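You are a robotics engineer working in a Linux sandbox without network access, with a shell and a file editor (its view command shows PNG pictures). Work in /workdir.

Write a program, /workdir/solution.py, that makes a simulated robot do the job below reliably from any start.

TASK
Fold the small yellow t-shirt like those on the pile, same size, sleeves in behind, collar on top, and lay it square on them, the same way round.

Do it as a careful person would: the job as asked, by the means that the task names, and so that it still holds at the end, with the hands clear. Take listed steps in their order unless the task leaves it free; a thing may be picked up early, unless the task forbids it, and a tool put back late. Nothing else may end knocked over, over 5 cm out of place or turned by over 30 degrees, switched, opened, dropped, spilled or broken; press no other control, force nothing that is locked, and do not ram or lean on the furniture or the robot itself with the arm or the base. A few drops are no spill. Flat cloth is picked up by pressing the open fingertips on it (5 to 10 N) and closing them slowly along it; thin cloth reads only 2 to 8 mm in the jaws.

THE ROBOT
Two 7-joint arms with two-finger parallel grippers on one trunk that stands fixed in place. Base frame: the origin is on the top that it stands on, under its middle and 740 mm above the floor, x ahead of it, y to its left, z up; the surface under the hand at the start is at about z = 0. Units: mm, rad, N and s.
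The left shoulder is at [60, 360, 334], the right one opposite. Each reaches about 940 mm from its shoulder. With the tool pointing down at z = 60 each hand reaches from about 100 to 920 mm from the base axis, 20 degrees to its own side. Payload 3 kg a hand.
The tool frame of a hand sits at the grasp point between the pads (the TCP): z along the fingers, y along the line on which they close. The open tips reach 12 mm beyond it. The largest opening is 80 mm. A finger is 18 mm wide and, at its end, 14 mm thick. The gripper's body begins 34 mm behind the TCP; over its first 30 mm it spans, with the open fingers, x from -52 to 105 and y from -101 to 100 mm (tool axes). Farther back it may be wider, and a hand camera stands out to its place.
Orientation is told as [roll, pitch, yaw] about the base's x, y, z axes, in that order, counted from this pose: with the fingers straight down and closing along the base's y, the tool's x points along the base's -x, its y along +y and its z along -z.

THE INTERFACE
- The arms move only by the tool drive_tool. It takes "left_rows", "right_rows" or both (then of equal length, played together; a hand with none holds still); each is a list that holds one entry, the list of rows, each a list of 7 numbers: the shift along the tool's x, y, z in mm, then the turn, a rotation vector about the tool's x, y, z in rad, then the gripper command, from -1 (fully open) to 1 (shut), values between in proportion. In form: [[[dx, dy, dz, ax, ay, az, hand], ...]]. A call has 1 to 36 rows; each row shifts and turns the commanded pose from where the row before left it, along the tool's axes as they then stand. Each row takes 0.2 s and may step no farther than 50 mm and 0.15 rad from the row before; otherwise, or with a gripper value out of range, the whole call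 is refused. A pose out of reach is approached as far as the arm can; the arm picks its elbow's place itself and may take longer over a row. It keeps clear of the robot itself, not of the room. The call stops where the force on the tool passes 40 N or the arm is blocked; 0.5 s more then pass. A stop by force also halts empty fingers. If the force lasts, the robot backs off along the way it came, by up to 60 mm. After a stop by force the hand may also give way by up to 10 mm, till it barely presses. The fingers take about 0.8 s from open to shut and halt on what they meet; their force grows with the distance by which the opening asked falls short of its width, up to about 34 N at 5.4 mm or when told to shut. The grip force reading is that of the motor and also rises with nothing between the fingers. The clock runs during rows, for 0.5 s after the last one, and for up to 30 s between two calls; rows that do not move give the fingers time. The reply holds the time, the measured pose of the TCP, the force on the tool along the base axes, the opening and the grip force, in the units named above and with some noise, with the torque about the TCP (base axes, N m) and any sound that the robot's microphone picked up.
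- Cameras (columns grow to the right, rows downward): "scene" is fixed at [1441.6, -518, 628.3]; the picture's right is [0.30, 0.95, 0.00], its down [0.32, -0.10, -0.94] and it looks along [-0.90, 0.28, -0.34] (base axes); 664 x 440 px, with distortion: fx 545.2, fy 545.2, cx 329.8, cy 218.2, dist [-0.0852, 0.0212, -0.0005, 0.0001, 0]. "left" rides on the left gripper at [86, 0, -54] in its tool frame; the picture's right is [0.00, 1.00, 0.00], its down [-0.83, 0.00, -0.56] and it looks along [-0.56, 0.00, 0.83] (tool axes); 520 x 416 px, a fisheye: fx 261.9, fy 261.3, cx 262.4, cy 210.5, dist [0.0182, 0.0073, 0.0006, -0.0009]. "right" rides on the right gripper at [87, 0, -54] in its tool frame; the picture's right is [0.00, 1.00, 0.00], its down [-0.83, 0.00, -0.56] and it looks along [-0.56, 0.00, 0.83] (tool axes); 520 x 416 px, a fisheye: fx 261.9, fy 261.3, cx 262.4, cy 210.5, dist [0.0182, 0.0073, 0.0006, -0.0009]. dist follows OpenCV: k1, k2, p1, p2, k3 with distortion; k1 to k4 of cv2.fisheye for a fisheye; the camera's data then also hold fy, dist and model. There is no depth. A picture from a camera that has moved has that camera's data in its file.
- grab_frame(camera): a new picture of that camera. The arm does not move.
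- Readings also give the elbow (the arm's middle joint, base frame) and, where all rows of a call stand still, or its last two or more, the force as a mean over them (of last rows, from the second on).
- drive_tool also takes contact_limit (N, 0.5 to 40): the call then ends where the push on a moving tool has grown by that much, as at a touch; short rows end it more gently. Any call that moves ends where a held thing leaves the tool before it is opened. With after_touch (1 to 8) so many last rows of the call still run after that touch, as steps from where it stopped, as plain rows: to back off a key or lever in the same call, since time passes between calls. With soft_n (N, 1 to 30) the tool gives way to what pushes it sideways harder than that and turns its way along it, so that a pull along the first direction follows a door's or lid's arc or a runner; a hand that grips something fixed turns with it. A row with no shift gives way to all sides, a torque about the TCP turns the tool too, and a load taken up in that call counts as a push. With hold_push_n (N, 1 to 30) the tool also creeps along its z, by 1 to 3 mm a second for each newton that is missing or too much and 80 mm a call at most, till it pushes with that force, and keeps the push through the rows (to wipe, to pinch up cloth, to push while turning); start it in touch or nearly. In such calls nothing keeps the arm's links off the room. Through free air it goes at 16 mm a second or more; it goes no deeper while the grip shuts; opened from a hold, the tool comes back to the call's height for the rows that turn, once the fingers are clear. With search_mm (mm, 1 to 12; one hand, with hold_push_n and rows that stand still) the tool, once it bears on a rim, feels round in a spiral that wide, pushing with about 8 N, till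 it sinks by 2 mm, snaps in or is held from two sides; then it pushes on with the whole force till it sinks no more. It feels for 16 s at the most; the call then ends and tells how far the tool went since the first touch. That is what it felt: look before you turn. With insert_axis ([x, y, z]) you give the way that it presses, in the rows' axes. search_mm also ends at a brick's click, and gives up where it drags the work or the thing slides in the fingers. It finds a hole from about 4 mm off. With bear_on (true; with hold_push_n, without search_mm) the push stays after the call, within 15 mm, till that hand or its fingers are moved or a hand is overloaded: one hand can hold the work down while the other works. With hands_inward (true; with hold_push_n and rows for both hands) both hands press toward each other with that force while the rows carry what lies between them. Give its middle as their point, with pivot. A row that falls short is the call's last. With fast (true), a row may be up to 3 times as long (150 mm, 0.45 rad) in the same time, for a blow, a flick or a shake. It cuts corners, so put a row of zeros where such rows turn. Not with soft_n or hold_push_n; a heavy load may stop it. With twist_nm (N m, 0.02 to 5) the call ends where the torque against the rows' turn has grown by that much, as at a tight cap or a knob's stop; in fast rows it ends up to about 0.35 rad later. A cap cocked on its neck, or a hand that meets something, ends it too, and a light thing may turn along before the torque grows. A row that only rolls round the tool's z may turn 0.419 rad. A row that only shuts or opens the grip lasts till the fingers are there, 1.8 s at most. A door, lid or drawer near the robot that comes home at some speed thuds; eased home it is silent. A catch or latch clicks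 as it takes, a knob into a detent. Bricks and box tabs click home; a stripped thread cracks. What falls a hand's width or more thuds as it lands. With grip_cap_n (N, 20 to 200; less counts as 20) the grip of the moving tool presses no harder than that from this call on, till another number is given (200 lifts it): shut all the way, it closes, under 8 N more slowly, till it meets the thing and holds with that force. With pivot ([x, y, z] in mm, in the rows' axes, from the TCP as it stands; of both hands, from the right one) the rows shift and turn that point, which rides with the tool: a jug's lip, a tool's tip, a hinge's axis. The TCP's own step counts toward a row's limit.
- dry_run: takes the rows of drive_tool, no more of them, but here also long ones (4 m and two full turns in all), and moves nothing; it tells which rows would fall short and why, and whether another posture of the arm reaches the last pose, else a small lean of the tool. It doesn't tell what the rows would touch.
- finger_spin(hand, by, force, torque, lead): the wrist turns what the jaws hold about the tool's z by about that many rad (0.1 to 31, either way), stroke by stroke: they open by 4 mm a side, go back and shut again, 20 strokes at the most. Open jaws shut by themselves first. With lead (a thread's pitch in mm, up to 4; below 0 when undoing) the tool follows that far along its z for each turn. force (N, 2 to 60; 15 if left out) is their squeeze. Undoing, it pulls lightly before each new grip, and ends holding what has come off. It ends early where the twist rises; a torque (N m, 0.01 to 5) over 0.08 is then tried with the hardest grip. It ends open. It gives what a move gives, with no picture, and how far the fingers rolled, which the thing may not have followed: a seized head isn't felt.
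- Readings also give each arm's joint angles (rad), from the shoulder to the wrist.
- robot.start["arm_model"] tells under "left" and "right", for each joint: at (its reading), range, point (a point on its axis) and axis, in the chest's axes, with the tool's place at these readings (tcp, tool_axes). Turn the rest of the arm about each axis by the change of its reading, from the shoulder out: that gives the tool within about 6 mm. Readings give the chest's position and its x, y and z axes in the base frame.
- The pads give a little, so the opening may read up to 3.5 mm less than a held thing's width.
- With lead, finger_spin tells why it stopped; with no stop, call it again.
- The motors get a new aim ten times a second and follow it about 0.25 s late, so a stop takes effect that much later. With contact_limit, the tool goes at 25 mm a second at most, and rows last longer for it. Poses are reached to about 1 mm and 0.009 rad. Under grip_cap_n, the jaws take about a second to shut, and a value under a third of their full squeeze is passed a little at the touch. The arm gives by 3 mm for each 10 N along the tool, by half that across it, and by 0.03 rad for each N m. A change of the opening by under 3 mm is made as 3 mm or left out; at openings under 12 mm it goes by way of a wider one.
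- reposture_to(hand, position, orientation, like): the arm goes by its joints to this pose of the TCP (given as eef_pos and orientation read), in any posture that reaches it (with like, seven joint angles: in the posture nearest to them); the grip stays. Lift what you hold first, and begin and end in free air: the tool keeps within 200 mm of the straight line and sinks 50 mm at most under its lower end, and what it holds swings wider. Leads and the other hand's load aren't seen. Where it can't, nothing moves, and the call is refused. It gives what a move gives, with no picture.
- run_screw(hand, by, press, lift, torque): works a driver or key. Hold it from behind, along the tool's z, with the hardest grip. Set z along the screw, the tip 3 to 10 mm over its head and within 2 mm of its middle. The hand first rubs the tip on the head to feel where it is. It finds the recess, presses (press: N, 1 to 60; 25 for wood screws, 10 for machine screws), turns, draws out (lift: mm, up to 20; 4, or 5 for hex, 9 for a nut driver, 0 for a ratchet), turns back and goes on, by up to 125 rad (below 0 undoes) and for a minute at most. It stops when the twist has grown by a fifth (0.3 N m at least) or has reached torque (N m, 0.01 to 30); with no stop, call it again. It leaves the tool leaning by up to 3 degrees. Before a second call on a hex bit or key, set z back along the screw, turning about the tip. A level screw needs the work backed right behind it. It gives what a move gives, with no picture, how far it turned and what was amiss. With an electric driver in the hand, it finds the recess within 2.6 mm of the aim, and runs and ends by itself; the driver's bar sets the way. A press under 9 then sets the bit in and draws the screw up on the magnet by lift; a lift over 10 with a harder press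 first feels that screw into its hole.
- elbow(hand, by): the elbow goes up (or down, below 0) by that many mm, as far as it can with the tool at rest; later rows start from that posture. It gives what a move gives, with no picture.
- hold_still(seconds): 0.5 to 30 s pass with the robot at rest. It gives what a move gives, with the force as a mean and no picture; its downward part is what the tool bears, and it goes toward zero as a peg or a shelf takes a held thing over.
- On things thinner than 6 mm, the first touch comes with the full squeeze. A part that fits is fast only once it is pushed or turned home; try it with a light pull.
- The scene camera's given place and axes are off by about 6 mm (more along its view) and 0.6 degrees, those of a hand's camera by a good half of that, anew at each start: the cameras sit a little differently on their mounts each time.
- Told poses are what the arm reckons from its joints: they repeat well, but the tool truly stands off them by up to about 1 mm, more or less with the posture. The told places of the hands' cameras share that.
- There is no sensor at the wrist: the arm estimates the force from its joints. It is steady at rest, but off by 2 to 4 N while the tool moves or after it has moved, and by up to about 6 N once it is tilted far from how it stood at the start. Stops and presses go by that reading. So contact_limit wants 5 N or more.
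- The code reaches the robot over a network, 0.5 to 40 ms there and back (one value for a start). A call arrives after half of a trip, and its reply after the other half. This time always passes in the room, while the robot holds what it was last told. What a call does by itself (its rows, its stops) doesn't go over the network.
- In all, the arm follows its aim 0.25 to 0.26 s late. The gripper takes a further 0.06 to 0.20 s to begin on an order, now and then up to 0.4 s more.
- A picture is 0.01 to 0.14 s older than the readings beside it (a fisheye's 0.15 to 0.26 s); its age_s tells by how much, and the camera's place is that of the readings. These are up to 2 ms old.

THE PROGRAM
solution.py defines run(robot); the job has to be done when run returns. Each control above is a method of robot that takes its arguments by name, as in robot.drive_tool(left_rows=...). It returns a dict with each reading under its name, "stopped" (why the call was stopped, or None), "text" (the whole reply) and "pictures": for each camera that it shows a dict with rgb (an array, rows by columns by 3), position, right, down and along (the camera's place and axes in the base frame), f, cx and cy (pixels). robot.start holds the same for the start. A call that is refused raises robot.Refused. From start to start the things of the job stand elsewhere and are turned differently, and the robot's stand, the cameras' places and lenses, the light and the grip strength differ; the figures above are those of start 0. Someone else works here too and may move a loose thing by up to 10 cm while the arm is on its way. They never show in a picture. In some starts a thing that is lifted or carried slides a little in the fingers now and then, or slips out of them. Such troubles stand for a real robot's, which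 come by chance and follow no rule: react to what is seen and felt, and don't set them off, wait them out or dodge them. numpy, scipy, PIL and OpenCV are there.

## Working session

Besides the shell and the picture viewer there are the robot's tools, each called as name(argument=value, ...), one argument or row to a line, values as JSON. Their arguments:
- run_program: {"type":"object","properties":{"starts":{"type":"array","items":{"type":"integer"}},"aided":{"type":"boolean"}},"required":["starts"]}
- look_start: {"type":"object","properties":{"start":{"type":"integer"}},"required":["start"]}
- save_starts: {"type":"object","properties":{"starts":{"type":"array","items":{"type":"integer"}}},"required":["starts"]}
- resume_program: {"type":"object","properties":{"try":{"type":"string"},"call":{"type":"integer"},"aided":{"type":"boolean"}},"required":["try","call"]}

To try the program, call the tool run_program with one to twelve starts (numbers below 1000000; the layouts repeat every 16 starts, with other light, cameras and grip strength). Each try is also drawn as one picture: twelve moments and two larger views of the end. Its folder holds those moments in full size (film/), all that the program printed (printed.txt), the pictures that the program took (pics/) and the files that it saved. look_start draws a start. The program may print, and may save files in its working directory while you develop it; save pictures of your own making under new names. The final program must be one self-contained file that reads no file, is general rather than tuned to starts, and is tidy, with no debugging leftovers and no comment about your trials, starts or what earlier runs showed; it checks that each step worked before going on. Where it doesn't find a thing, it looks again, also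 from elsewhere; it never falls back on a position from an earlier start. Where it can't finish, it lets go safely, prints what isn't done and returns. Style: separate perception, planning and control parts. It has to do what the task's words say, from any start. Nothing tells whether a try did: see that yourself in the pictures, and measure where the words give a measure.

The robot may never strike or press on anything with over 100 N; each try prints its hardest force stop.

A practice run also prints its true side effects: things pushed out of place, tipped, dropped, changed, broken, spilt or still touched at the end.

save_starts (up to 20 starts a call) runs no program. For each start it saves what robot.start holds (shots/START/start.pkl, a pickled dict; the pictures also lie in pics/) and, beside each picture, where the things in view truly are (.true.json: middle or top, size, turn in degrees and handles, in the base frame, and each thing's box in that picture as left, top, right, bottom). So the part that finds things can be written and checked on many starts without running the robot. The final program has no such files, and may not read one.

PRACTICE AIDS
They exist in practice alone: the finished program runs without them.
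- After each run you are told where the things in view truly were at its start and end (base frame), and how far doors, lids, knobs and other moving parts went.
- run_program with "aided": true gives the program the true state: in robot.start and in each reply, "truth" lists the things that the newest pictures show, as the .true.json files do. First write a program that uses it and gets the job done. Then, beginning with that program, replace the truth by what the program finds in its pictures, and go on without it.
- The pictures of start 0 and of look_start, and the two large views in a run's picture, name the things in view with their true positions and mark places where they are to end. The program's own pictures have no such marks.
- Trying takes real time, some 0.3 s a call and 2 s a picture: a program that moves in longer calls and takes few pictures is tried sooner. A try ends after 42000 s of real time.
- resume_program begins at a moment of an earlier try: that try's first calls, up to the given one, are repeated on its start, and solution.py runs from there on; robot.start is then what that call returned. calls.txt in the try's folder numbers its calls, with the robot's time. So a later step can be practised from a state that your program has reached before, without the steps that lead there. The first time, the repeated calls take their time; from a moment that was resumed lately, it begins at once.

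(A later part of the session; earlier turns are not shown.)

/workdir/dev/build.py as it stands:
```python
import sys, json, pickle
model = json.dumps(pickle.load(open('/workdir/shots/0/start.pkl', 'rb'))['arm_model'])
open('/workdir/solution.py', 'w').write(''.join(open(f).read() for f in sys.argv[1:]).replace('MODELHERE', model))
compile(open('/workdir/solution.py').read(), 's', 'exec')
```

```bash
cd /workdir; cat src/25_pattern.py src/30_planning.py src/35_kinematics.py
```

```text
# ---------------------------------------------------------------- perception: the shirt's pattern

HALF_PATTERN = np.array([(0, 0), (155, 0), (152, 244), (188, 236), (239, 306), (148, 380), (62, 411), (51, 420),
                         (32, 408), (0, 403)], float)       # across from the middle line, up from the hem
PATTERN = np.vstack([HALF_PATTERN, HALF_PATTERN[-2:0:-1] * [-1, 1]])
CHEST = np.array([0.0, 220.0])


def mirrored(points, origin, normal):
    """Folds the points that lie beyond a line back over it."""
    return points - 2 * np.maximum((points - origin) @ normal, 0)[..., None] * normal


class Shape:
    """A region of the table: its outline with outward normals, and the distance from it (negative inside).
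    Beyond x = front the region may go on unseen."""

    def __init__(self, mask, front=np.inf, origin=None, step=7.0):
        self.mask, self.front = mask, front
        self.origin = np.array([BOX[0], BOX[2]], float) if origin is None else origin
        ring = max(cv2.findContours(mask.astype(np.uint8), cv2.RETR_EXTERNAL, cv2.CHAIN_APPROX_NONE)[0], key=len)
        ring = ndimage.gaussian_filter1d(ring[:, 0, ::-1] * RES + self.origin, 1.0, axis=0, mode="wrap")
        if cross2(ring, np.roll(ring, -1, 0)).sum() < 0:
            ring = ring[::-1]
        run = np.r_[0, np.cumsum(norm(np.roll(ring, -1, 0) - ring))]
        along = np.linspace(0, run[-1], max(int(run[-1] / step), 8), endpoint=False)
        self.edge = np.column_stack([np.interp(along, run[:-1], ring[:, k]) for k in (0, 1)])
        self.normals = turned(unit(np.roll(self.edge, -1, 0) - np.roll(self.edge, 1, 0)), -np.pi / 2)
        self.step = step
        outside, inside = (cv2.distanceTransform(m.astype(np.uint8), cv2.DIST_L2, 5) for m in (~mask, mask))
        self.field = RES * np.where(mask, 0.5 - inside, outside - 0.5)
        self.slope = unit(np.dstack(np.gradient(cv2.GaussianBlur(self.field, (0, 0), 2.0))))
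        self.points = np.argwhere(mask) * RES + self.origin
        self.sparse = np.argwhere(mask[::7, ::7]) * 7 * RES + self.origin
        self.area = len(self.points) * RES ** 2
        self.centre = self.points.mean(0)

    def cells(self, points):
        cell = np.clip(np.round((points - self.origin) / RES).astype(int), 0, np.array(self.mask.shape) - 1)
        return cell[..., 0], cell[..., 1]

    def distance(self, points):
        return self.field[self.cells(np.minimum(points, [self.front - 4, np.inf]))]

    def agreement(self, points, normals, slack=7.0):
        """How well each point, with its normal, lies on the outline (0 to 1)."""
        cells = self.cells(points)
        facing = np.clip(((self.slope[cells] * normals).sum(-1) - 0.8) / 0.15, 0, 1)
        return facing * np.exp(-(self.field[cells] / slack) ** 2) * (points[..., 0] < self.front - 6)

    def inward(self, point, reach=45.0):
        return unit(self.points[norm(self.points - point) < reach].mean(0) - point)

    def sharpness(self, reach=40.0):
        """For each point of the outline: 0 where it runs straight, towards 1 at a tip."""
        covered = (norm(self.edge[:, None] - self.points[::3]) < reach).sum(1) * 3 * RES ** 2
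        return 1 - covered / (np.pi * reach ** 2 / 2)

    def creases(self, count=3):
        """The longest straight stretches of the hull, as (point, outward normal)."""
        hull = cv2.approxPolyDP(cv2.convexHull(self.edge.astype(np.float32)), 14, True)[:, 0].astype(float)
        sides = np.roll(hull, -1, 0) - hull
        lines = []
        for k in np.argsort(-norm(sides) * (hull[:, 0] + sides[:, 0] / 2 < self.front - 10))[:count]:
            normal = unit(perp(sides[k]))
            normal *= np.sign(normal @ (hull[k] + sides[k] / 2 - self.centre))
            share = (self.edge - hull[k]) @ sides[k] / (sides[k] @ sides[k])
            depth = ((self.edge - hull[k]) @ normal)[(share > 0.1) & (share < 0.9) & (self.normals @ normal > 0.5)]
            lines.append((hull[k] + normal * (4 + (np.median(depth) if len(depth) else 0)), normal))
        return lines


def pattern_shape():
    origin = np.array([-400.0, -180.0])
    mask = np.zeros((400, 400), np.uint8)
    cv2.fillPoly(mask, [np.round((PATTERN - origin)[:, ::-1] / RES * 8).astype(np.int32)], 1, shift=3)
    return Shape(mask > 0, origin=origin)


SHIRT = pattern_shape()


class Lie:
    """How the shirt lies: the place of its pattern, and the line along which a part is folded back."""

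    def __init__(self, shape, angle, chest, crease):
        self.shape, self.angle, self.chest, self.crease = shape, angle, chest, crease
        origin, normal = crease
        spread, normals = self.spread(SHIRT.edge), turned(SHIRT.normals, angle)
        self.beyond = (spread - origin) @ normal
        flap = self.beyond > 0
        self.edge = mirrored(spread, origin, normal)
        self.normals = normals - 2 * (flap * (normals @ normal))[:, None] * normal
        self.seen = shape.agreement(self.edge, self.normals, np.where(flap, 12.0, 7.0)) * (np.abs(self.beyond) > 12)
        body = self.spread(SHIRT.sparse)
        self.flap_share = np.mean((body - origin) @ normal > 0)
        self.missing = np.clip((shape.distance(mirrored(body, origin, normal)) - 4) / 12, 0, 1).mean()
        extra = np.minimum(SHIRT.distance(self.pattern(shape.sparse)), SHIRT.distance(self.pattern(self.image(shape.sparse))))
        self.extra = np.clip((extra - 4) / 12, 0, 1).sum() / len(SHIRT.sparse)
        self.score = SHIRT.step * (self.seen * np.where(flap, 0.4, 1.0)).sum() - 1500 * self.missing - 5000 * self.extra

    def spread(self, pattern_points):
        return self.chest + turned(np.asarray(pattern_points, float) - CHEST, self.angle)

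    def pattern(self, points):
        return CHEST + turned(points - self.chest, -self.angle)

    def image(self, points):
        origin, normal = self.crease
        return points - 2 * ((points - origin) @ normal)[..., None] * normal


def pattern_places(shape, count=40):
    """Places of the pattern that share much of their outline with a shape: by votes, then refined."""
    angles, cell, size = np.radians(np.arange(0, 360, 5)), 10.0, 80
    votes = np.zeros((len(angles), size, size), np.float32)
    for k, angle in enumerate(angles):
        mine, theirs = np.nonzero((shape.normals @ turned(SHIRT.normals, angle).T > 0.95)
                                  & (shape.edge[:, :1] < shape.front - 6))
        shift = shape.edge[mine] - turned(SHIRT.edge - CHEST, angle)[theirs] - shape.centre
        index = np.clip(np.round(shift / cell).astype(int) + size // 2, 0, size - 1)
        votes[k] = np.bincount(index[:, 0] * size + index[:, 1], minlength=size * size).reshape(size, size)
    votes = ndimage.gaussian_filter(votes, (0.4, 0.7, 0.7), mode="wrap")
    peaks = np.argwhere((votes == ndimage.maximum_filter(votes, 3, mode="wrap")) & (votes > 2))
    peaks = peaks[np.argsort(-votes[tuple(peaks.T)])[:3 * count]]
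    angle, chest = angles[peaks[:, 0]], shape.centre + (peaks[:, 1:] - size // 2) * cell
    for slack in (14.0, 12.0, 9.0, 7.0, 7.0):
        arm, normals = turned(SHIRT.edge - CHEST, angle[:, None]), turned(SHIRT.normals, angle[:, None])
        weight = shape.agreement(chest[:, None] + arm, normals, slack)
        rows = np.dstack([normals, cross2(arm, normals) / 200])
        step = np.linalg.solve(np.einsum("nk,nki,nkj->nij", weight, rows, rows) + 0.3 * np.eye(3),
                               -np.einsum("nk,nki->ni", weight * shape.distance(chest[:, None] + arm), rows)[..., None])
        chest, angle = chest + step[:, :2, 0], angle + step[:, 2, 0] / 200
    covered = (shape.distance(chest[:, None] + turned(SHIRT.sparse - CHEST, angle[:, None])) < 4).mean(1)
    best = np.argsort(-(SHIRT.step * weight.sum(1) + 1000 * covered))[:count]
    return zip(angle[best], chest[best])


def fit_shirt(shape):
    creases = shape.creases()
    lies = [Lie(shape, angle, chest, crease) for angle, chest in pattern_places(shape) for crease in creases]
    return max(lies, key=lambda lie: lie.score, default=None)


# ---------------------------------------------------------------- planning: where to take hold

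INSET = 20.0                # how far inside the outline a pinch is set
EDGE_ROOM = 32.0            # ... and how far from the table's edge
FOLD_LINE = np.array([(108.0, 14.0), (108.0, 378.0)])


def corners(shape):
    """Places to pinch at the tips of an outline, as (point, sharpness, whether the tip hangs over the edge)."""
    sharpness = shape.sharpness()
    rank = sharpness.copy()
    rank[cv2.convexHull(shape.edge.astype(np.float32), returnPoints=False)[:, 0]] += 0.1
    tips, places = [], []
    for i in np.argsort(-rank):
        if rank[i] > 0.14 and all(norm(shape.edge[i] - shape.edge[j]) > 40 for j in tips):
            tips.append(i)
    limit = shape.front - EDGE_ROOM
    for i in tips:
        point = shape.edge[i] + INSET * shape.inward(shape.edge[i])
        if point[0] <= limit:
            places.append((point, sharpness[i], 0.0))
        else:
            rim = shape.edge[np.argmin(norm(shape.edge - point) + 1e4 * (shape.edge[:, 0] > limit))]
            places.append((np.minimum(rim + INSET * shape.inward(rim), [limit, np.inf]), 0.0, 1.0))
    return places


def opening_pairs(shape, held):
    """Pairs of tips, the most promising first."""
    places, rated = corners(shape), []
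    for i, (a, sharp_a, cut_a) in enumerate(places):
        for b, sharp_b, cut_b in places[:i]:
            span = norm(a - b)
            if span < 110:
                continue
            line = (b - a) / span
            out = perp(line) * np.sign((a - shape.centre) @ perp(line))
            along = (shape.edge - a) @ line
            beyond = np.mean((shape.sparse - a) @ out > 18)
            over = max(-along.min(), 0) + max(along.max() - span, 0)
            fresh = max(min([norm(p - h) for h in held] + [200]) for p in (a, b))
            rated.append((min(span, 380) / 300 - 3 * beyond - over / 400 + 0.5 * min(sharp_a, sharp_b) + fresh / 300
                          + 0.2 * out[0], a, b))
    return [(a, b) for _, a, b in sorted(rated, key=lambda r: -r[0])]


def fold_line_pairs(lie):
    """The ends of a lengthwise fold line, if they lie open on the table."""
    pairs = []
    for side in (1, -1):
        marks = FOLD_LINE * [side, 1]
        points = lie.spread(marks)
        open_ = (points - lie.crease[0]) @ lie.crease[1] < -30
        alone = SHIRT.distance(lie.pattern(lie.image(points))) > 22
        proved = [lie.seen[norm(SHIRT.edge - mark) < 50].mean() > 0.35 for mark in marks]
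        if np.all(open_ & alone & proved & (points[:, 0] < lie.shape.front - EDGE_ROOM + 8)):
            pairs.append(tuple(points))
    return sorted(pairs, key=lambda pair: -pair[0][0] - pair[1][0])


def nearest_x(y, span):
    """How near to the robot two hands can lay cloth down."""
    offsets = np.abs(np.abs(y + np.array([span, -span]) / 2) - SHOULDER["left"][1])
    return SHOULDER["left"][0] + max(np.sqrt(max(185 ** 2 - offsets.min() ** 2, 0)), 95)


# ---------------------------------------------------------------- planning: arm postures

MAST = np.array([-15.0, 0.0])
HAND_BODY = np.array([[x, y, z] for x in (-32, 32) for y in (-101, 101) for z in (-38, -95)]
                     + [[108, 0, -40], [-54, 0, -34]], float)
HAND_BALLS = np.array([[0, -72, -68], [0, 0, -68], [0, 72, -68], [85, 0, -60], [0, 0, -140], [0, 0, -225]], float)
FOREARM_BALLS = ((0, 0), (0, 75), (0.3, 45), (0.6, 10), (1, 0))     # share of the way to the elbow, sideways bulge
BALL_RADII = np.array([34, 45, 34, 24, 48, 50, 52, 52, 56, 62, 72], float)
MAX_STEP, MAX_TURN, YAW_STEP, LEAN_STEP = 49.0, 0.148, 0.115, 0.09
LEAN_STEPS = np.array([(0, 0)] + [r * heading(k * np.pi / 4) for r in (0.03, LEAN_STEP) for k in range(8)])

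Posture = namedtuple("Posture", "pos yaw lean frame gap joints balls")


def pair_yaws(left, right):
    """Yaws that close the fingers across the line between two points, with both cameras on the outside."""
    angle = np.pi / 2 + wrap(angle_of(left - right) - np.pi / 2)
    return {"left": angle - np.pi, "right": angle}


def middle_yaw(hand, xy):
    return angle_of(np.asarray(xy[:2]) - SHOULDER[hand][:2]) - 0.6 * SIDE[hand]


def hand_yaw(hand, xy, closing):
    """Of the two yaws that close the fingers along a line, the one nearer the middle of the wrist's range."""
    middle = middle_yaw(hand, xy)
    return middle + wrap(angle_of(closing) - np.pi / 2 - middle, np.pi)


class Chain:
    """One arm's kinematics, to foresee its postures. The methods work on many postures at once."""

    def __init__(self, hand, model, chest):
        self.hand = hand
        self.rest = np.array(model["at"])
        self.points = np.array(model["point"]) + chest
        self.axes = unit(model["axis"])
        self.tcp = np.array(model["tcp"]) + chest
        self.frame = Rotation.from_matrix(np.array(model["tool_axes"]).T).as_matrix()
        self.range = np.array(model["range"])

    def forward(self, joints):
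        steps = Rotation.from_rotvec(((joints - self.rest)[..., None] * self.axes).reshape(-1, 3)).as_matrix()
        steps = steps.reshape(-1, 7, 3, 3)
        turn, shift, points, axes = np.tile(np.eye(3), (len(joints), 1, 1)), 0.0, [], []
        for i in range(7):
            points.append(turn @ self.points[i] + shift)
            axes.append(turn @ self.axes[i])
            turn = turn @ steps[:, i]
            shift = points[i] - turn @ self.points[i]
        return turn @ self.tcp + shift, turn @ self.frame, np.stack(points, 1), np.stack(axes, 1)

    def step(self, joints, pos, frames, shares=(0.5, 1.0, 1.0), held=()):
        """Joint angles for poses near by, with the least joint motion."""
        for share in shares:
            p, f, points, axes = self.forward(joints)
            jac = np.concatenate([np.cross(axes, p[:, None] - points) / 1000, axes], 2)
            jac[:, held] = 0
            turn = Rotation.from_matrix(frames @ f.transpose(0, 2, 1)).as_rotvec()
            error = share * np.concatenate([(pos - p) / 1000, turn], 1)[..., None]
            change = jac @ np.linalg.solve(jac.transpose(0, 2, 1) @ jac + 1e-4 * np.eye(6), error)
            joints = joints + change[..., 0]
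        return joints

    def upright(self, pos, frame, yaw):
        """Joint angles for a pose, with the elbow in the upright plane through the shoulder."""
        side = -SIDE[self.hand]
        bearing = angle_of((pos - 200 * frame[:, 2] - SHOULDER[self.hand])[:2])
        seed = np.array([[side * bearing, -0.1, 0, 2.1, 0, 1.2, side * (bearing - yaw)]])
        joints = self.step(seed, pos, frame[None], shares=[0.2] * 6 + [0.5] * 6 + [1.0] * 3, held=[2])[0]
        return np.clip(joints, *self.range.T)

    def body(self, joints):
        """The TCP, the corners of the hand, and balls that cover hand, wrist, forearm and elbow."""
        pos, frames, points, axes = self.forward(joints)
        wrist, elbow, bulge = points[:, 5], points[:, 3], -SIDE[self.hand] * axes[:, 5]
        forearm = np.stack([wrist + (elbow - wrist) * share + bulge * out for share, out in FOREARM_BALLS], 1)
        corners, balls = (pos[:, None] + local @ frames.transpose(0, 2, 1) for local in (HAND_BODY, HAND_BALLS))
        return pos, corners, np.concatenate([balls, forearm], 1)

    def strains(self, joints, pos, other):
        """The arm's balls, and how near it comes to each of its limits: 0 is easy, 1 is too near."""
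        tcp, corners, balls = self.body(joints)
        gaps = norm(balls[:, :, None] - other.balls) - BALL_RADII[:, None] - BALL_RADII
        gaps[:, :5, :5] += 18
        posts = [(norm(balls[:, :count, :2] - post) - BALL_RADII[:count]).min(1) - radius for post, radius, count in
                 ((SHOULDER[self.hand][:2], 68, 6), (SHOULDER[OTHER[self.hand]][:2], 92, 9), (MAST, 25, 10))]
        margin = np.minimum(joints - self.range[:, 0], self.range[:, 1] - joints).min(1)
        return balls, np.maximum(np.column_stack([
            (65 - gaps.min((1, 2))) / 50, (45 - np.min(posts, 0)) / 40, (24 - corners[..., 2].min(1)) / 18,
            (0.25 - margin) / 0.24, (1.0 - joints[:, 3]) / 0.55, (-60 - balls[:, -1, 0]) / 80, (norm(tcp - pos) - 5) / 8,
            (np.abs(joints[:, 2]) - 0.5) / 1.0, (np.abs(joints[:, 4]) - 0.5) / 1.3]), 0)

    def advance(self, now, pos, yaw, gap, lean, level, other):
        """The posture one row on, with the lean that suits the arm best, and its greatest strain."""
        wish = lean - now.lean
        steps = np.vstack([LEAN_STEPS, wish * min(1, LEAN_STEP / max(norm(wish), 1e-9))])
        frames = rpy(yaw=yaw) @ Rotation.from_rotvec(np.column_stack([now.lean + steps, 0 * steps[:, 0]])).as_matrix()
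        joints = self.step(np.tile(now.joints, (len(steps), 1)), pos, frames)
        balls, strains = self.strains(joints, pos, other)
        roll = 1 + 200 * level * np.exp(-(max(pos[2] - 40, 0) / 70) ** 2)
        cost = (steps - wish) ** 2 @ [roll, 1] + 0.3 * (steps ** 2).sum(1) + 3 * (strains ** 2).sum(1)
        best = np.argmin(cost + 1e6 * (Rotation.from_matrix(now.frame.T @ frames).magnitude() > MAX_TURN))
        return Posture(pos, yaw, now.lean + steps[best], frames[best], gap, joints[best], balls[best]), strains[best].max()


def plan_rows(chains, start, ways, speed, level):
    """Postures, row by row, through waypoints; and the greatest strain on the way.
    ways holds for each hand the same number of dicts of pos, yaw, gap and lean; what is left out stays."""
    now, rows, worst, leaning = dict(start), {h: [] for h in ways}, 0.0, False
    for count, points in enumerate(zip(*ways.values()), 1):
        points = dict(zip(ways, points))
        begin = {h: np.r_[now[h].pos, now[h].yaw] for h in ways}
        shift = {h: np.r_[w.get("pos", now[h].pos), w.get("yaw", now[h].yaw)] - begin[h] for h, w in points.items()}
        step = min(0.2 * min(w.get("speed", speed) for w in points.values()), MAX_STEP)
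        needed = np.ceil(max(max(norm(s[:3]) / step, abs(s[3]) / YAW_STEP, 1) for s in shift.values()) - 1e-6)
        done, extra = 0.0, 8 if level and count == len(next(iter(ways.values()))) else 0
        while done < needed or (leaning and extra):
            extra -= done >= needed
            done, leaning = min(done + (1 / 3 if leaning else 1), needed), False
            for hand, w in points.items():
                pose, before = begin[hand] + shift[hand] * done / needed, now[hand]
                now[hand], strain = chains[hand].advance(before, pose[:3], pose[3], w.get("gap", before.gap),
                                                         w.get("lean", (0.0, 0.0)), level, now[OTHER[hand]])
                rows[hand].append(now[hand])
                worst = max(worst, strain)
                leaning |= norm(now[hand].lean - before.lean) > 0.08 and (strain > 0.4 or level and pose[2] < 60)
    return rows, max(worst, *(level * abs(now[h].lean[0] - w.get("lean", (0.0, 0.0))[0]) / 0.08 for h, w in points.items()))
```

```bash
cd /workdir; cat src/40_control.py src/45_handling.py dev/dbg.py dev/b.sh
```

```text
# ---------------------------------------------------------------- control: the arms

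MAX_ROWS = 36
SHUT = 0.0


class Arms:
    """Moves the hands through waypoints in the base frame."""

    def __init__(self, robot):
        self.robot = robot
        self.state = dict(robot.start)
        chest = np.array(self.state["chest position"])
        self.chains = {h: Chain(h, robot.start["arm_model"][h], chest) for h in HANDS}
        self.aim = {}
        for hand in HANDS:
            self.take_reading(hand, SHUT if self.state[hand + "_grasp_force"] > 10 else self.width(hand))

    def pos(self, hand):
        return np.array(self.state[hand + "_eef_pos"], float)

    def width(self, hand):
        return self.state[hand + "_grip_width"]

    def force(self, hand):
        return np.array(self.state[hand + "_ft_force"], float)

    def joints(self, hand):
        return np.array(self.state[hand + "_joint angles"], float)

    def picture(self, camera):
        return self.robot.grab_frame(camera=camera)["pictures"][camera]

    def take_reading(self, hand, gap):
        """Goes on from where the hand truly is."""
        frame = rpy(*self.state[hand + "_orientation"])
        near = self.aim[hand].yaw if hand in self.aim else middle_yaw(hand, self.pos(hand))
        yaw = near + wrap(np.arctan2(frame[1, 0] + frame[0, 1], frame[0, 0] - frame[1, 1]) + np.pi - near)
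        self.aim[hand] = Posture(self.pos(hand), yaw, turn_between(rpy(yaw=yaw), frame)[:2], frame, gap, None, None)

    def postures(self):
        return {h: self.aim[h]._replace(joints=self.joints(h), balls=self.chains[h].body(self.joints(h)[None])[2][0])
                for h in HANDS}

    def plan(self, ways, speed=240.0, level=0, start=None):
        return plan_rows(self.chains, start or self.postures(), ways, speed, level)

    def move(self, ways, speed=240.0, level=0, most=1.0, **options):
        """Plays a way unless it strains an arm. With level, both fingertips end at the same height."""
        rows, strain = self.plan(ways, speed, level)
        if strain > most:
            raise Trouble("the arms cannot follow the way safely")
        count = len(next(iter(rows.values())))
        return all(self.drive({h: r[k:k + MAX_ROWS] for h, r in rows.items()}, **options)
                   for k in range(0, count, MAX_ROWS))

    def drive(self, postures, **options):
        rows = {}
        for hand, sequence in postures.items():
            listed = []
            for posture in sequence:
                last, self.aim[hand] = self.aim[hand], posture
                row = (*(last.frame.T @ (posture.pos - last.pos)), *turn_between(last.frame, posture.frame),
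                       np.clip(1 - posture.gap / 40, -1, 1))
                listed.append([float(v) for v in row])
            rows[hand + "_rows"] = [listed]
        self.state.update(self.robot.drive_tool(**rows, **options))
        arrived = not self.state["stopped"]
        for hand in postures:
            off = norm(self.aim[hand].pos - self.pos(hand))
            if off > 2.5 or options or self.state["stopped"]:
                self.take_reading(hand, self.aim[hand].gap)
            arrived &= off < 14
        return arrived

    def grip(self, hands, gap):
        return self.drive({h: [self.aim[h]._replace(gap=gap)] for h in hands})

    def travel(self, hand, pos, yaw, tilt=0.0):
        """Goes through free air by the joints, into the posture with the elbow on top."""
        pos, frame = np.asarray(pos, float), rpy(0, tilt, yaw)
        like = self.chains[hand].upright(pos, frame, yaw)
        try:
            self.state.update(self.robot.reposture_to(
                hand=hand, position=pos.tolist(), orientation=[0.0, tilt, float(wrap(yaw))], like=like.tolist()))
        except self.robot.Refused:
            return False
        self.aim[hand] = self.aim[hand]._replace(yaw=yaw)
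        self.take_reading(hand, self.aim[hand].gap)
        return norm(self.pos(hand) - pos) < 10

    def straighten(self, hand):
        """Brings the elbow back on top while the hand keeps its place."""
        self.state.update(self.robot.elbow(hand=hand, by=250))


# ---------------------------------------------------------------- control: handling cloth

LOOK_HEIGHT = 430.0
LAY_YAW = {"left": -np.pi / 2, "right": np.pi / 2}
PINCH_GAP = 44.0
PAIR_SPAN = 200.0           # two hands need this much room between their points
HOLDS_FROM = 1.2            # opening (mm) that shows cloth between shut fingers


def way(pos=None, **more):
    return more if pos is None else dict(more, pos=np.array(pos, float))


class Handling:
    """Looks, pinches and moves cloth; raises Trouble where a step falls short."""

    def __init__(self, arms):
        self.arms = arms

    def move(self, ways, **options):
        if not self.arms.move(ways, **options):
            raise Trouble("a move fell short: %s" % self.arms.state["stopped"])

    def look_ways(self, centre):
        return {h: [way((centre[0], centre[1] + 130 * SIDE[h], LOOK_HEIGHT), yaw=LAY_YAW[h], lean=(0, 0.1), gap=PINCH_GAP)]
                for h in HANDS}

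    def look(self, centre):
        """Both hands' pictures from above a place."""
        ways = self.look_ways(centre)
        if any(norm(self.arms.pos(h) - ways[h][0]["pos"]) > 5 for h in HANDS):
            self.move(ways)
        for hand in HANDS:
            if abs(self.arms.joints(hand)[2]) > 0.45:
                self.arms.straighten(hand)
        return [self.arms.picture(hand) for hand in HANDS]

    def approach(self, points, yaws, floor=0.0, gap=PINCH_GAP):
        return {h: [way(at(p, floor + 130), yaw=yaws[h], gap=gap), way(at(p, floor + 42))] for h, p in points.items()}

    def apart(self, points):
        """Where two hands stand once the right one has drawn its point aside to make room for the left."""
        line = points["right"] - points["left"]
        return dict(points, right=points["left"] + unit(line) * max(norm(line), PAIR_SPAN))

    def within_reach(self, pairs):
        """The first pair of points that the two hands can pinch and lift, as a point for each hand."""
        for a, b in pairs:
            for left, right in sorted(((a, b), (b, a)), key=lambda pair: pair[1][1] - pair[0][1]):
                if (left - right)[1] > -0.2 * norm(left - right):
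                    points, yaws = {"left": left, "right": right}, pair_yaws(left, right)
                    stages = [self.apart(points)] + [{"right": right}] * bool(norm(left - right) < PAIR_SPAN)
                    if all(self.can_pinch(stage, yaws) for stage in stages):
                        return points
        return None

    def can_pinch(self, points, yaws):
        ways = self.approach(points, yaws)
        return self.arms.plan({h: ways[h] + [way(at(points[h], 24))] for h in points}, level=1)[1] < 0.8

    def pinch(self, points, yaws, floor=0.0, gap=PINCH_GAP, beside=None):
        """Presses the open fingertips on the cloth and closes them along it. Gives the openings."""
        arms = self.arms
        self.move({**self.approach(points, yaws, floor, gap), **(beside or {})}, level=1)
        for hand, point in points.items():
            arms.drive({hand: [arms.aim[hand]._replace(pos=at(point, floor + z)) for z in range(37, 6, -5)]},
                       contact_limit=6)
        self.close(points, gap)
        return {h: arms.width(h) for h in points}

    def pinch_pair(self, points):
        yaws = pair_yaws(**points)
        if norm(points["left"] - points["right"]) >= PAIR_SPAN:
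            return self.pinch(points, yaws)
        self.pinch({"right": points["right"]}, yaws)
        aside = way(at(self.apart(points)["right"], 45))
        self.move({"right": [way(at(points["right"], 45)), aside]}, speed=150)
        return self.pinch({"left": points["left"]}, yaws, beside={"right": [aside, aside]})

    def close(self, hands, gap):
        arms = self.arms
        arms.drive({h: [arms.aim[h]._replace(pos=arms.aim[h].pos - [0, 0, 1.0], gap=g) for g in (gap, SHUT)] for h in hands})
        for _ in range(3):
            if max(arms.width(h) for h in hands) > 9:
                arms.grip(hands, SHUT)

    def holds(self, hands):
        return all(self.arms.width(h) > HOLDS_FROM for h in hands)

    def let_go(self, hands, then=None):
        """Opens the fingers and draws them up out of the cloth."""
        aim = self.arms.aim
        self.move({h: [way(gap=PINCH_GAP), way(aim[h].pos + [0, 0, 35], speed=110), way(aim[h].pos + [10, 0, 110])]
                   + (then[h] if then else []) for h in hands})

    def pair_ways(self, y, span, path):
        return {h: [way((x, y + SIDE[h] * span / 2, z), yaw=LAY_YAW[h]) for x, z in path] for h in HANDS}

    def lift(self, y, span, place):
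        ways = self.pair_ways(y, span, [place])
        self.move({h: [way(self.arms.aim[h].pos + [0, 0, 90], speed=200)] + ways[h] for h in HANDS})

    def pull(self):
        return self.arms.force("right")[1] - self.arms.force("left")[1]

    def stretch(self, y, span, place, most=470.0):
        """Draws the hands apart till the cloth between them is taut. Gives the span at which it just is."""
        pulls = []
        while span < most and self.holds(HANDS):
            span += 32
            self.move(self.pair_ways(y, span, [place]))
            pulls.append(self.pull())
            gain = pulls[-1] - np.clip(np.median(pulls[:-1] or [0]), -2, 2)
            if gain > 5:
                return span - 22 - 2.2 * gain
        return span - 20

    def lay(self, y, span, front, high, nearest=0.0):
        """Lowers the hanging cloth past the table's edge and draws it over the edge towards the robot."""
        for short, low in ((0, 24), (0, 45), (25, 45), (50, 45), (80, 60)):
            back = max(nearest_x(y, span), nearest) + short
            ways = self.pair_ways(y, span, [(front + 55, high), (front + 55, 290), (back + 155, 120), (back + 50, low + 30),
                                            (back, low)])
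            for point in ways["left"][-2:]:
                point["speed"] = 150
            if self.arms.plan(ways)[1] < 0.9:
                break
        self.move(ways)


import time, pickle, os
T0 = time.time()
import builtins


def print(*a, **k):
    k.pop('flush', None)
    with open('log.txt', 'a') as f:
        builtins.print(*a, file=f, **k)


LAST = {"truth": None, "calls": 0, "corners": None, "shot": 0}
MODEL = '''MODELHERE'''


class Spy:
    def __init__(self, robot):
        self._r = robot
        self.Refused = robot.Refused
        self.start = dict(robot.start)
        if "arm_model" not in self.start:
            import json
            self.start["arm_model"] = json.loads(MODEL)

    def __getattr__(self, name):
        f = getattr(self._r, name)

        def call(**kw):
            r = f(**kw)
            LAST["calls"] += 1
            if "time_s" in r:
                LAST["t"] = r["time_s"]
            if name == "grab_frame":
                LAST["truth"] = r.get("truth")
            if name == "elbow":
                h = kw["hand"]
                print("   ~", name, h, "t", r["time_s"], np.round(r[h + "_joint angles"], 1).tolist(), flush=True)
            if r.get("stopped") and not ("contact_limit" in kw and "as was asked" in r["stopped"]):
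                print("   !! #%d" % LAST["calls"], r["stopped"][:120], r["left_eef_pos"], r["right_eef_pos"], flush=True)
            for h in HANDS:
                if h + "_elbow" in r and name == "drive_tool" and r[h + "_elbow"][0] < -145:
                    print("   !! elbow", h, r[h + "_elbow"], flush=True)
            return r
        return call


_drive = Arms.drive


def drive(self, poses, **o):
    want = {h: p[-1].pos for h, p in poses.items()}
    ok = _drive(self, poses, **o)
    if not ok and not self.state["stopped"] and not o:
        print("   !! short #%d" % LAST["calls"], {h: (want[h].round().tolist(), self.pos(h).round().tolist(), np.round(self.state[h + "_joint angles"], 1).tolist()) for h in want}, flush=True)
        print("      ", [l for l in self.state["text"].split("\n") if not l.startswith(("left_", "right_", "chest", "time_s"))])
    return ok


Arms.drive = drive


def show(A, tag="", hands=HANDS):
    s = A.state
    print("%s #%d t=%.1f real=%.0f" % (tag, LAST["calls"], s["time_s"], time.time() - T0), *[f"{h[0]}: {np.round(s[h+'_eef_pos']).astype(int).tolist()} F{s[h+'_ft_force']} w{s[h+'_grip_width']}" for h in hands], flush=True)


PILES = {0:(284,188,60),1:(324,456,86),2:(343,318,113),3:(261,118,115),4:(291,416,117),5:(259,178,71),6:(299,481,85),7:(342,236,83),8:(258,98,123),9:(316,295,64),10:(310,245,77),11:(349,407,86),12:(304,263,90),13:(333,419,66),14:(313,217,83),15:(238,542,98)}


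def start_id(robot):
    table = {654: 0, 436: 1, 537: 2, 554: 3, 553: 4, 357: 6, 556: 8, 573: 9, 549: 10, 437: 11, 620: 12, 488: 13, 600: 14, 435: 15}
    p = robot.start["left_eef_pos"]
    if round(p[0]) in (484, 485):
        return 5 if p[1] < 100 else 7
    return table.get(round(p[0]), 0)


def truth(A=None, cam=None, say=True):
    if cam:
        A.picture(cam)
    for t in LAST["truth"] or []:
        if "yellow" in t["name"]:
            if say:
                print("   truth", np.round(t["own_corners"]).astype(int).tolist(), "neck", np.round(t["neck"]).astype(int).tolist(), "open", t["lies_open"], "top", t["top_z"], flush=True)
            return np.array(t["own_corners"] + [t["neck"]])


def snap(im, tag, mask=None, marks=(), corners=None, lines=()):
    im = np.ascontiguousarray(im.astype(np.uint8))
    if mask is not None and mask.any():
        cv2.drawContours(im, cv2.findContours(mask.astype(np.uint8), cv2.RETR_EXTERNAL, cv2.CHAIN_APPROX_NONE)[0], -1, (255, 255, 255), 1)
    cell = lambda p: tuple(int(round(v)) for v in ((np.array(p[:2]) - [BOX[0], BOX[2]]) / RES)[::-1])
    for p in marks:
        cv2.circle(im, cell(p), 4, (255, 0, 0), 2)
    for l in lines:
        cv2.polylines(im, [np.array([cell(p) for p in l])], True, (255, 0, 255), 1)
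    if corners is not None:
        for p, n in zip(corners, ("H1", "H2", "S1", "S2", "N")):
            cv2.circle(im, cell(p), 2, (0, 0, 0), -1)
            cv2.putText(im, n, cell(p), 0, 0.4, (0, 0, 0), 1)
    LAST["shot"] += 1
    cv2.imwrite("v%02d_%s.png" % (LAST["shot"], tag), im[:, :, ::-1])
cd /workdir; python3 dev/build.py src/[1-4]*.py dev/dbg.py "$@"; date
```

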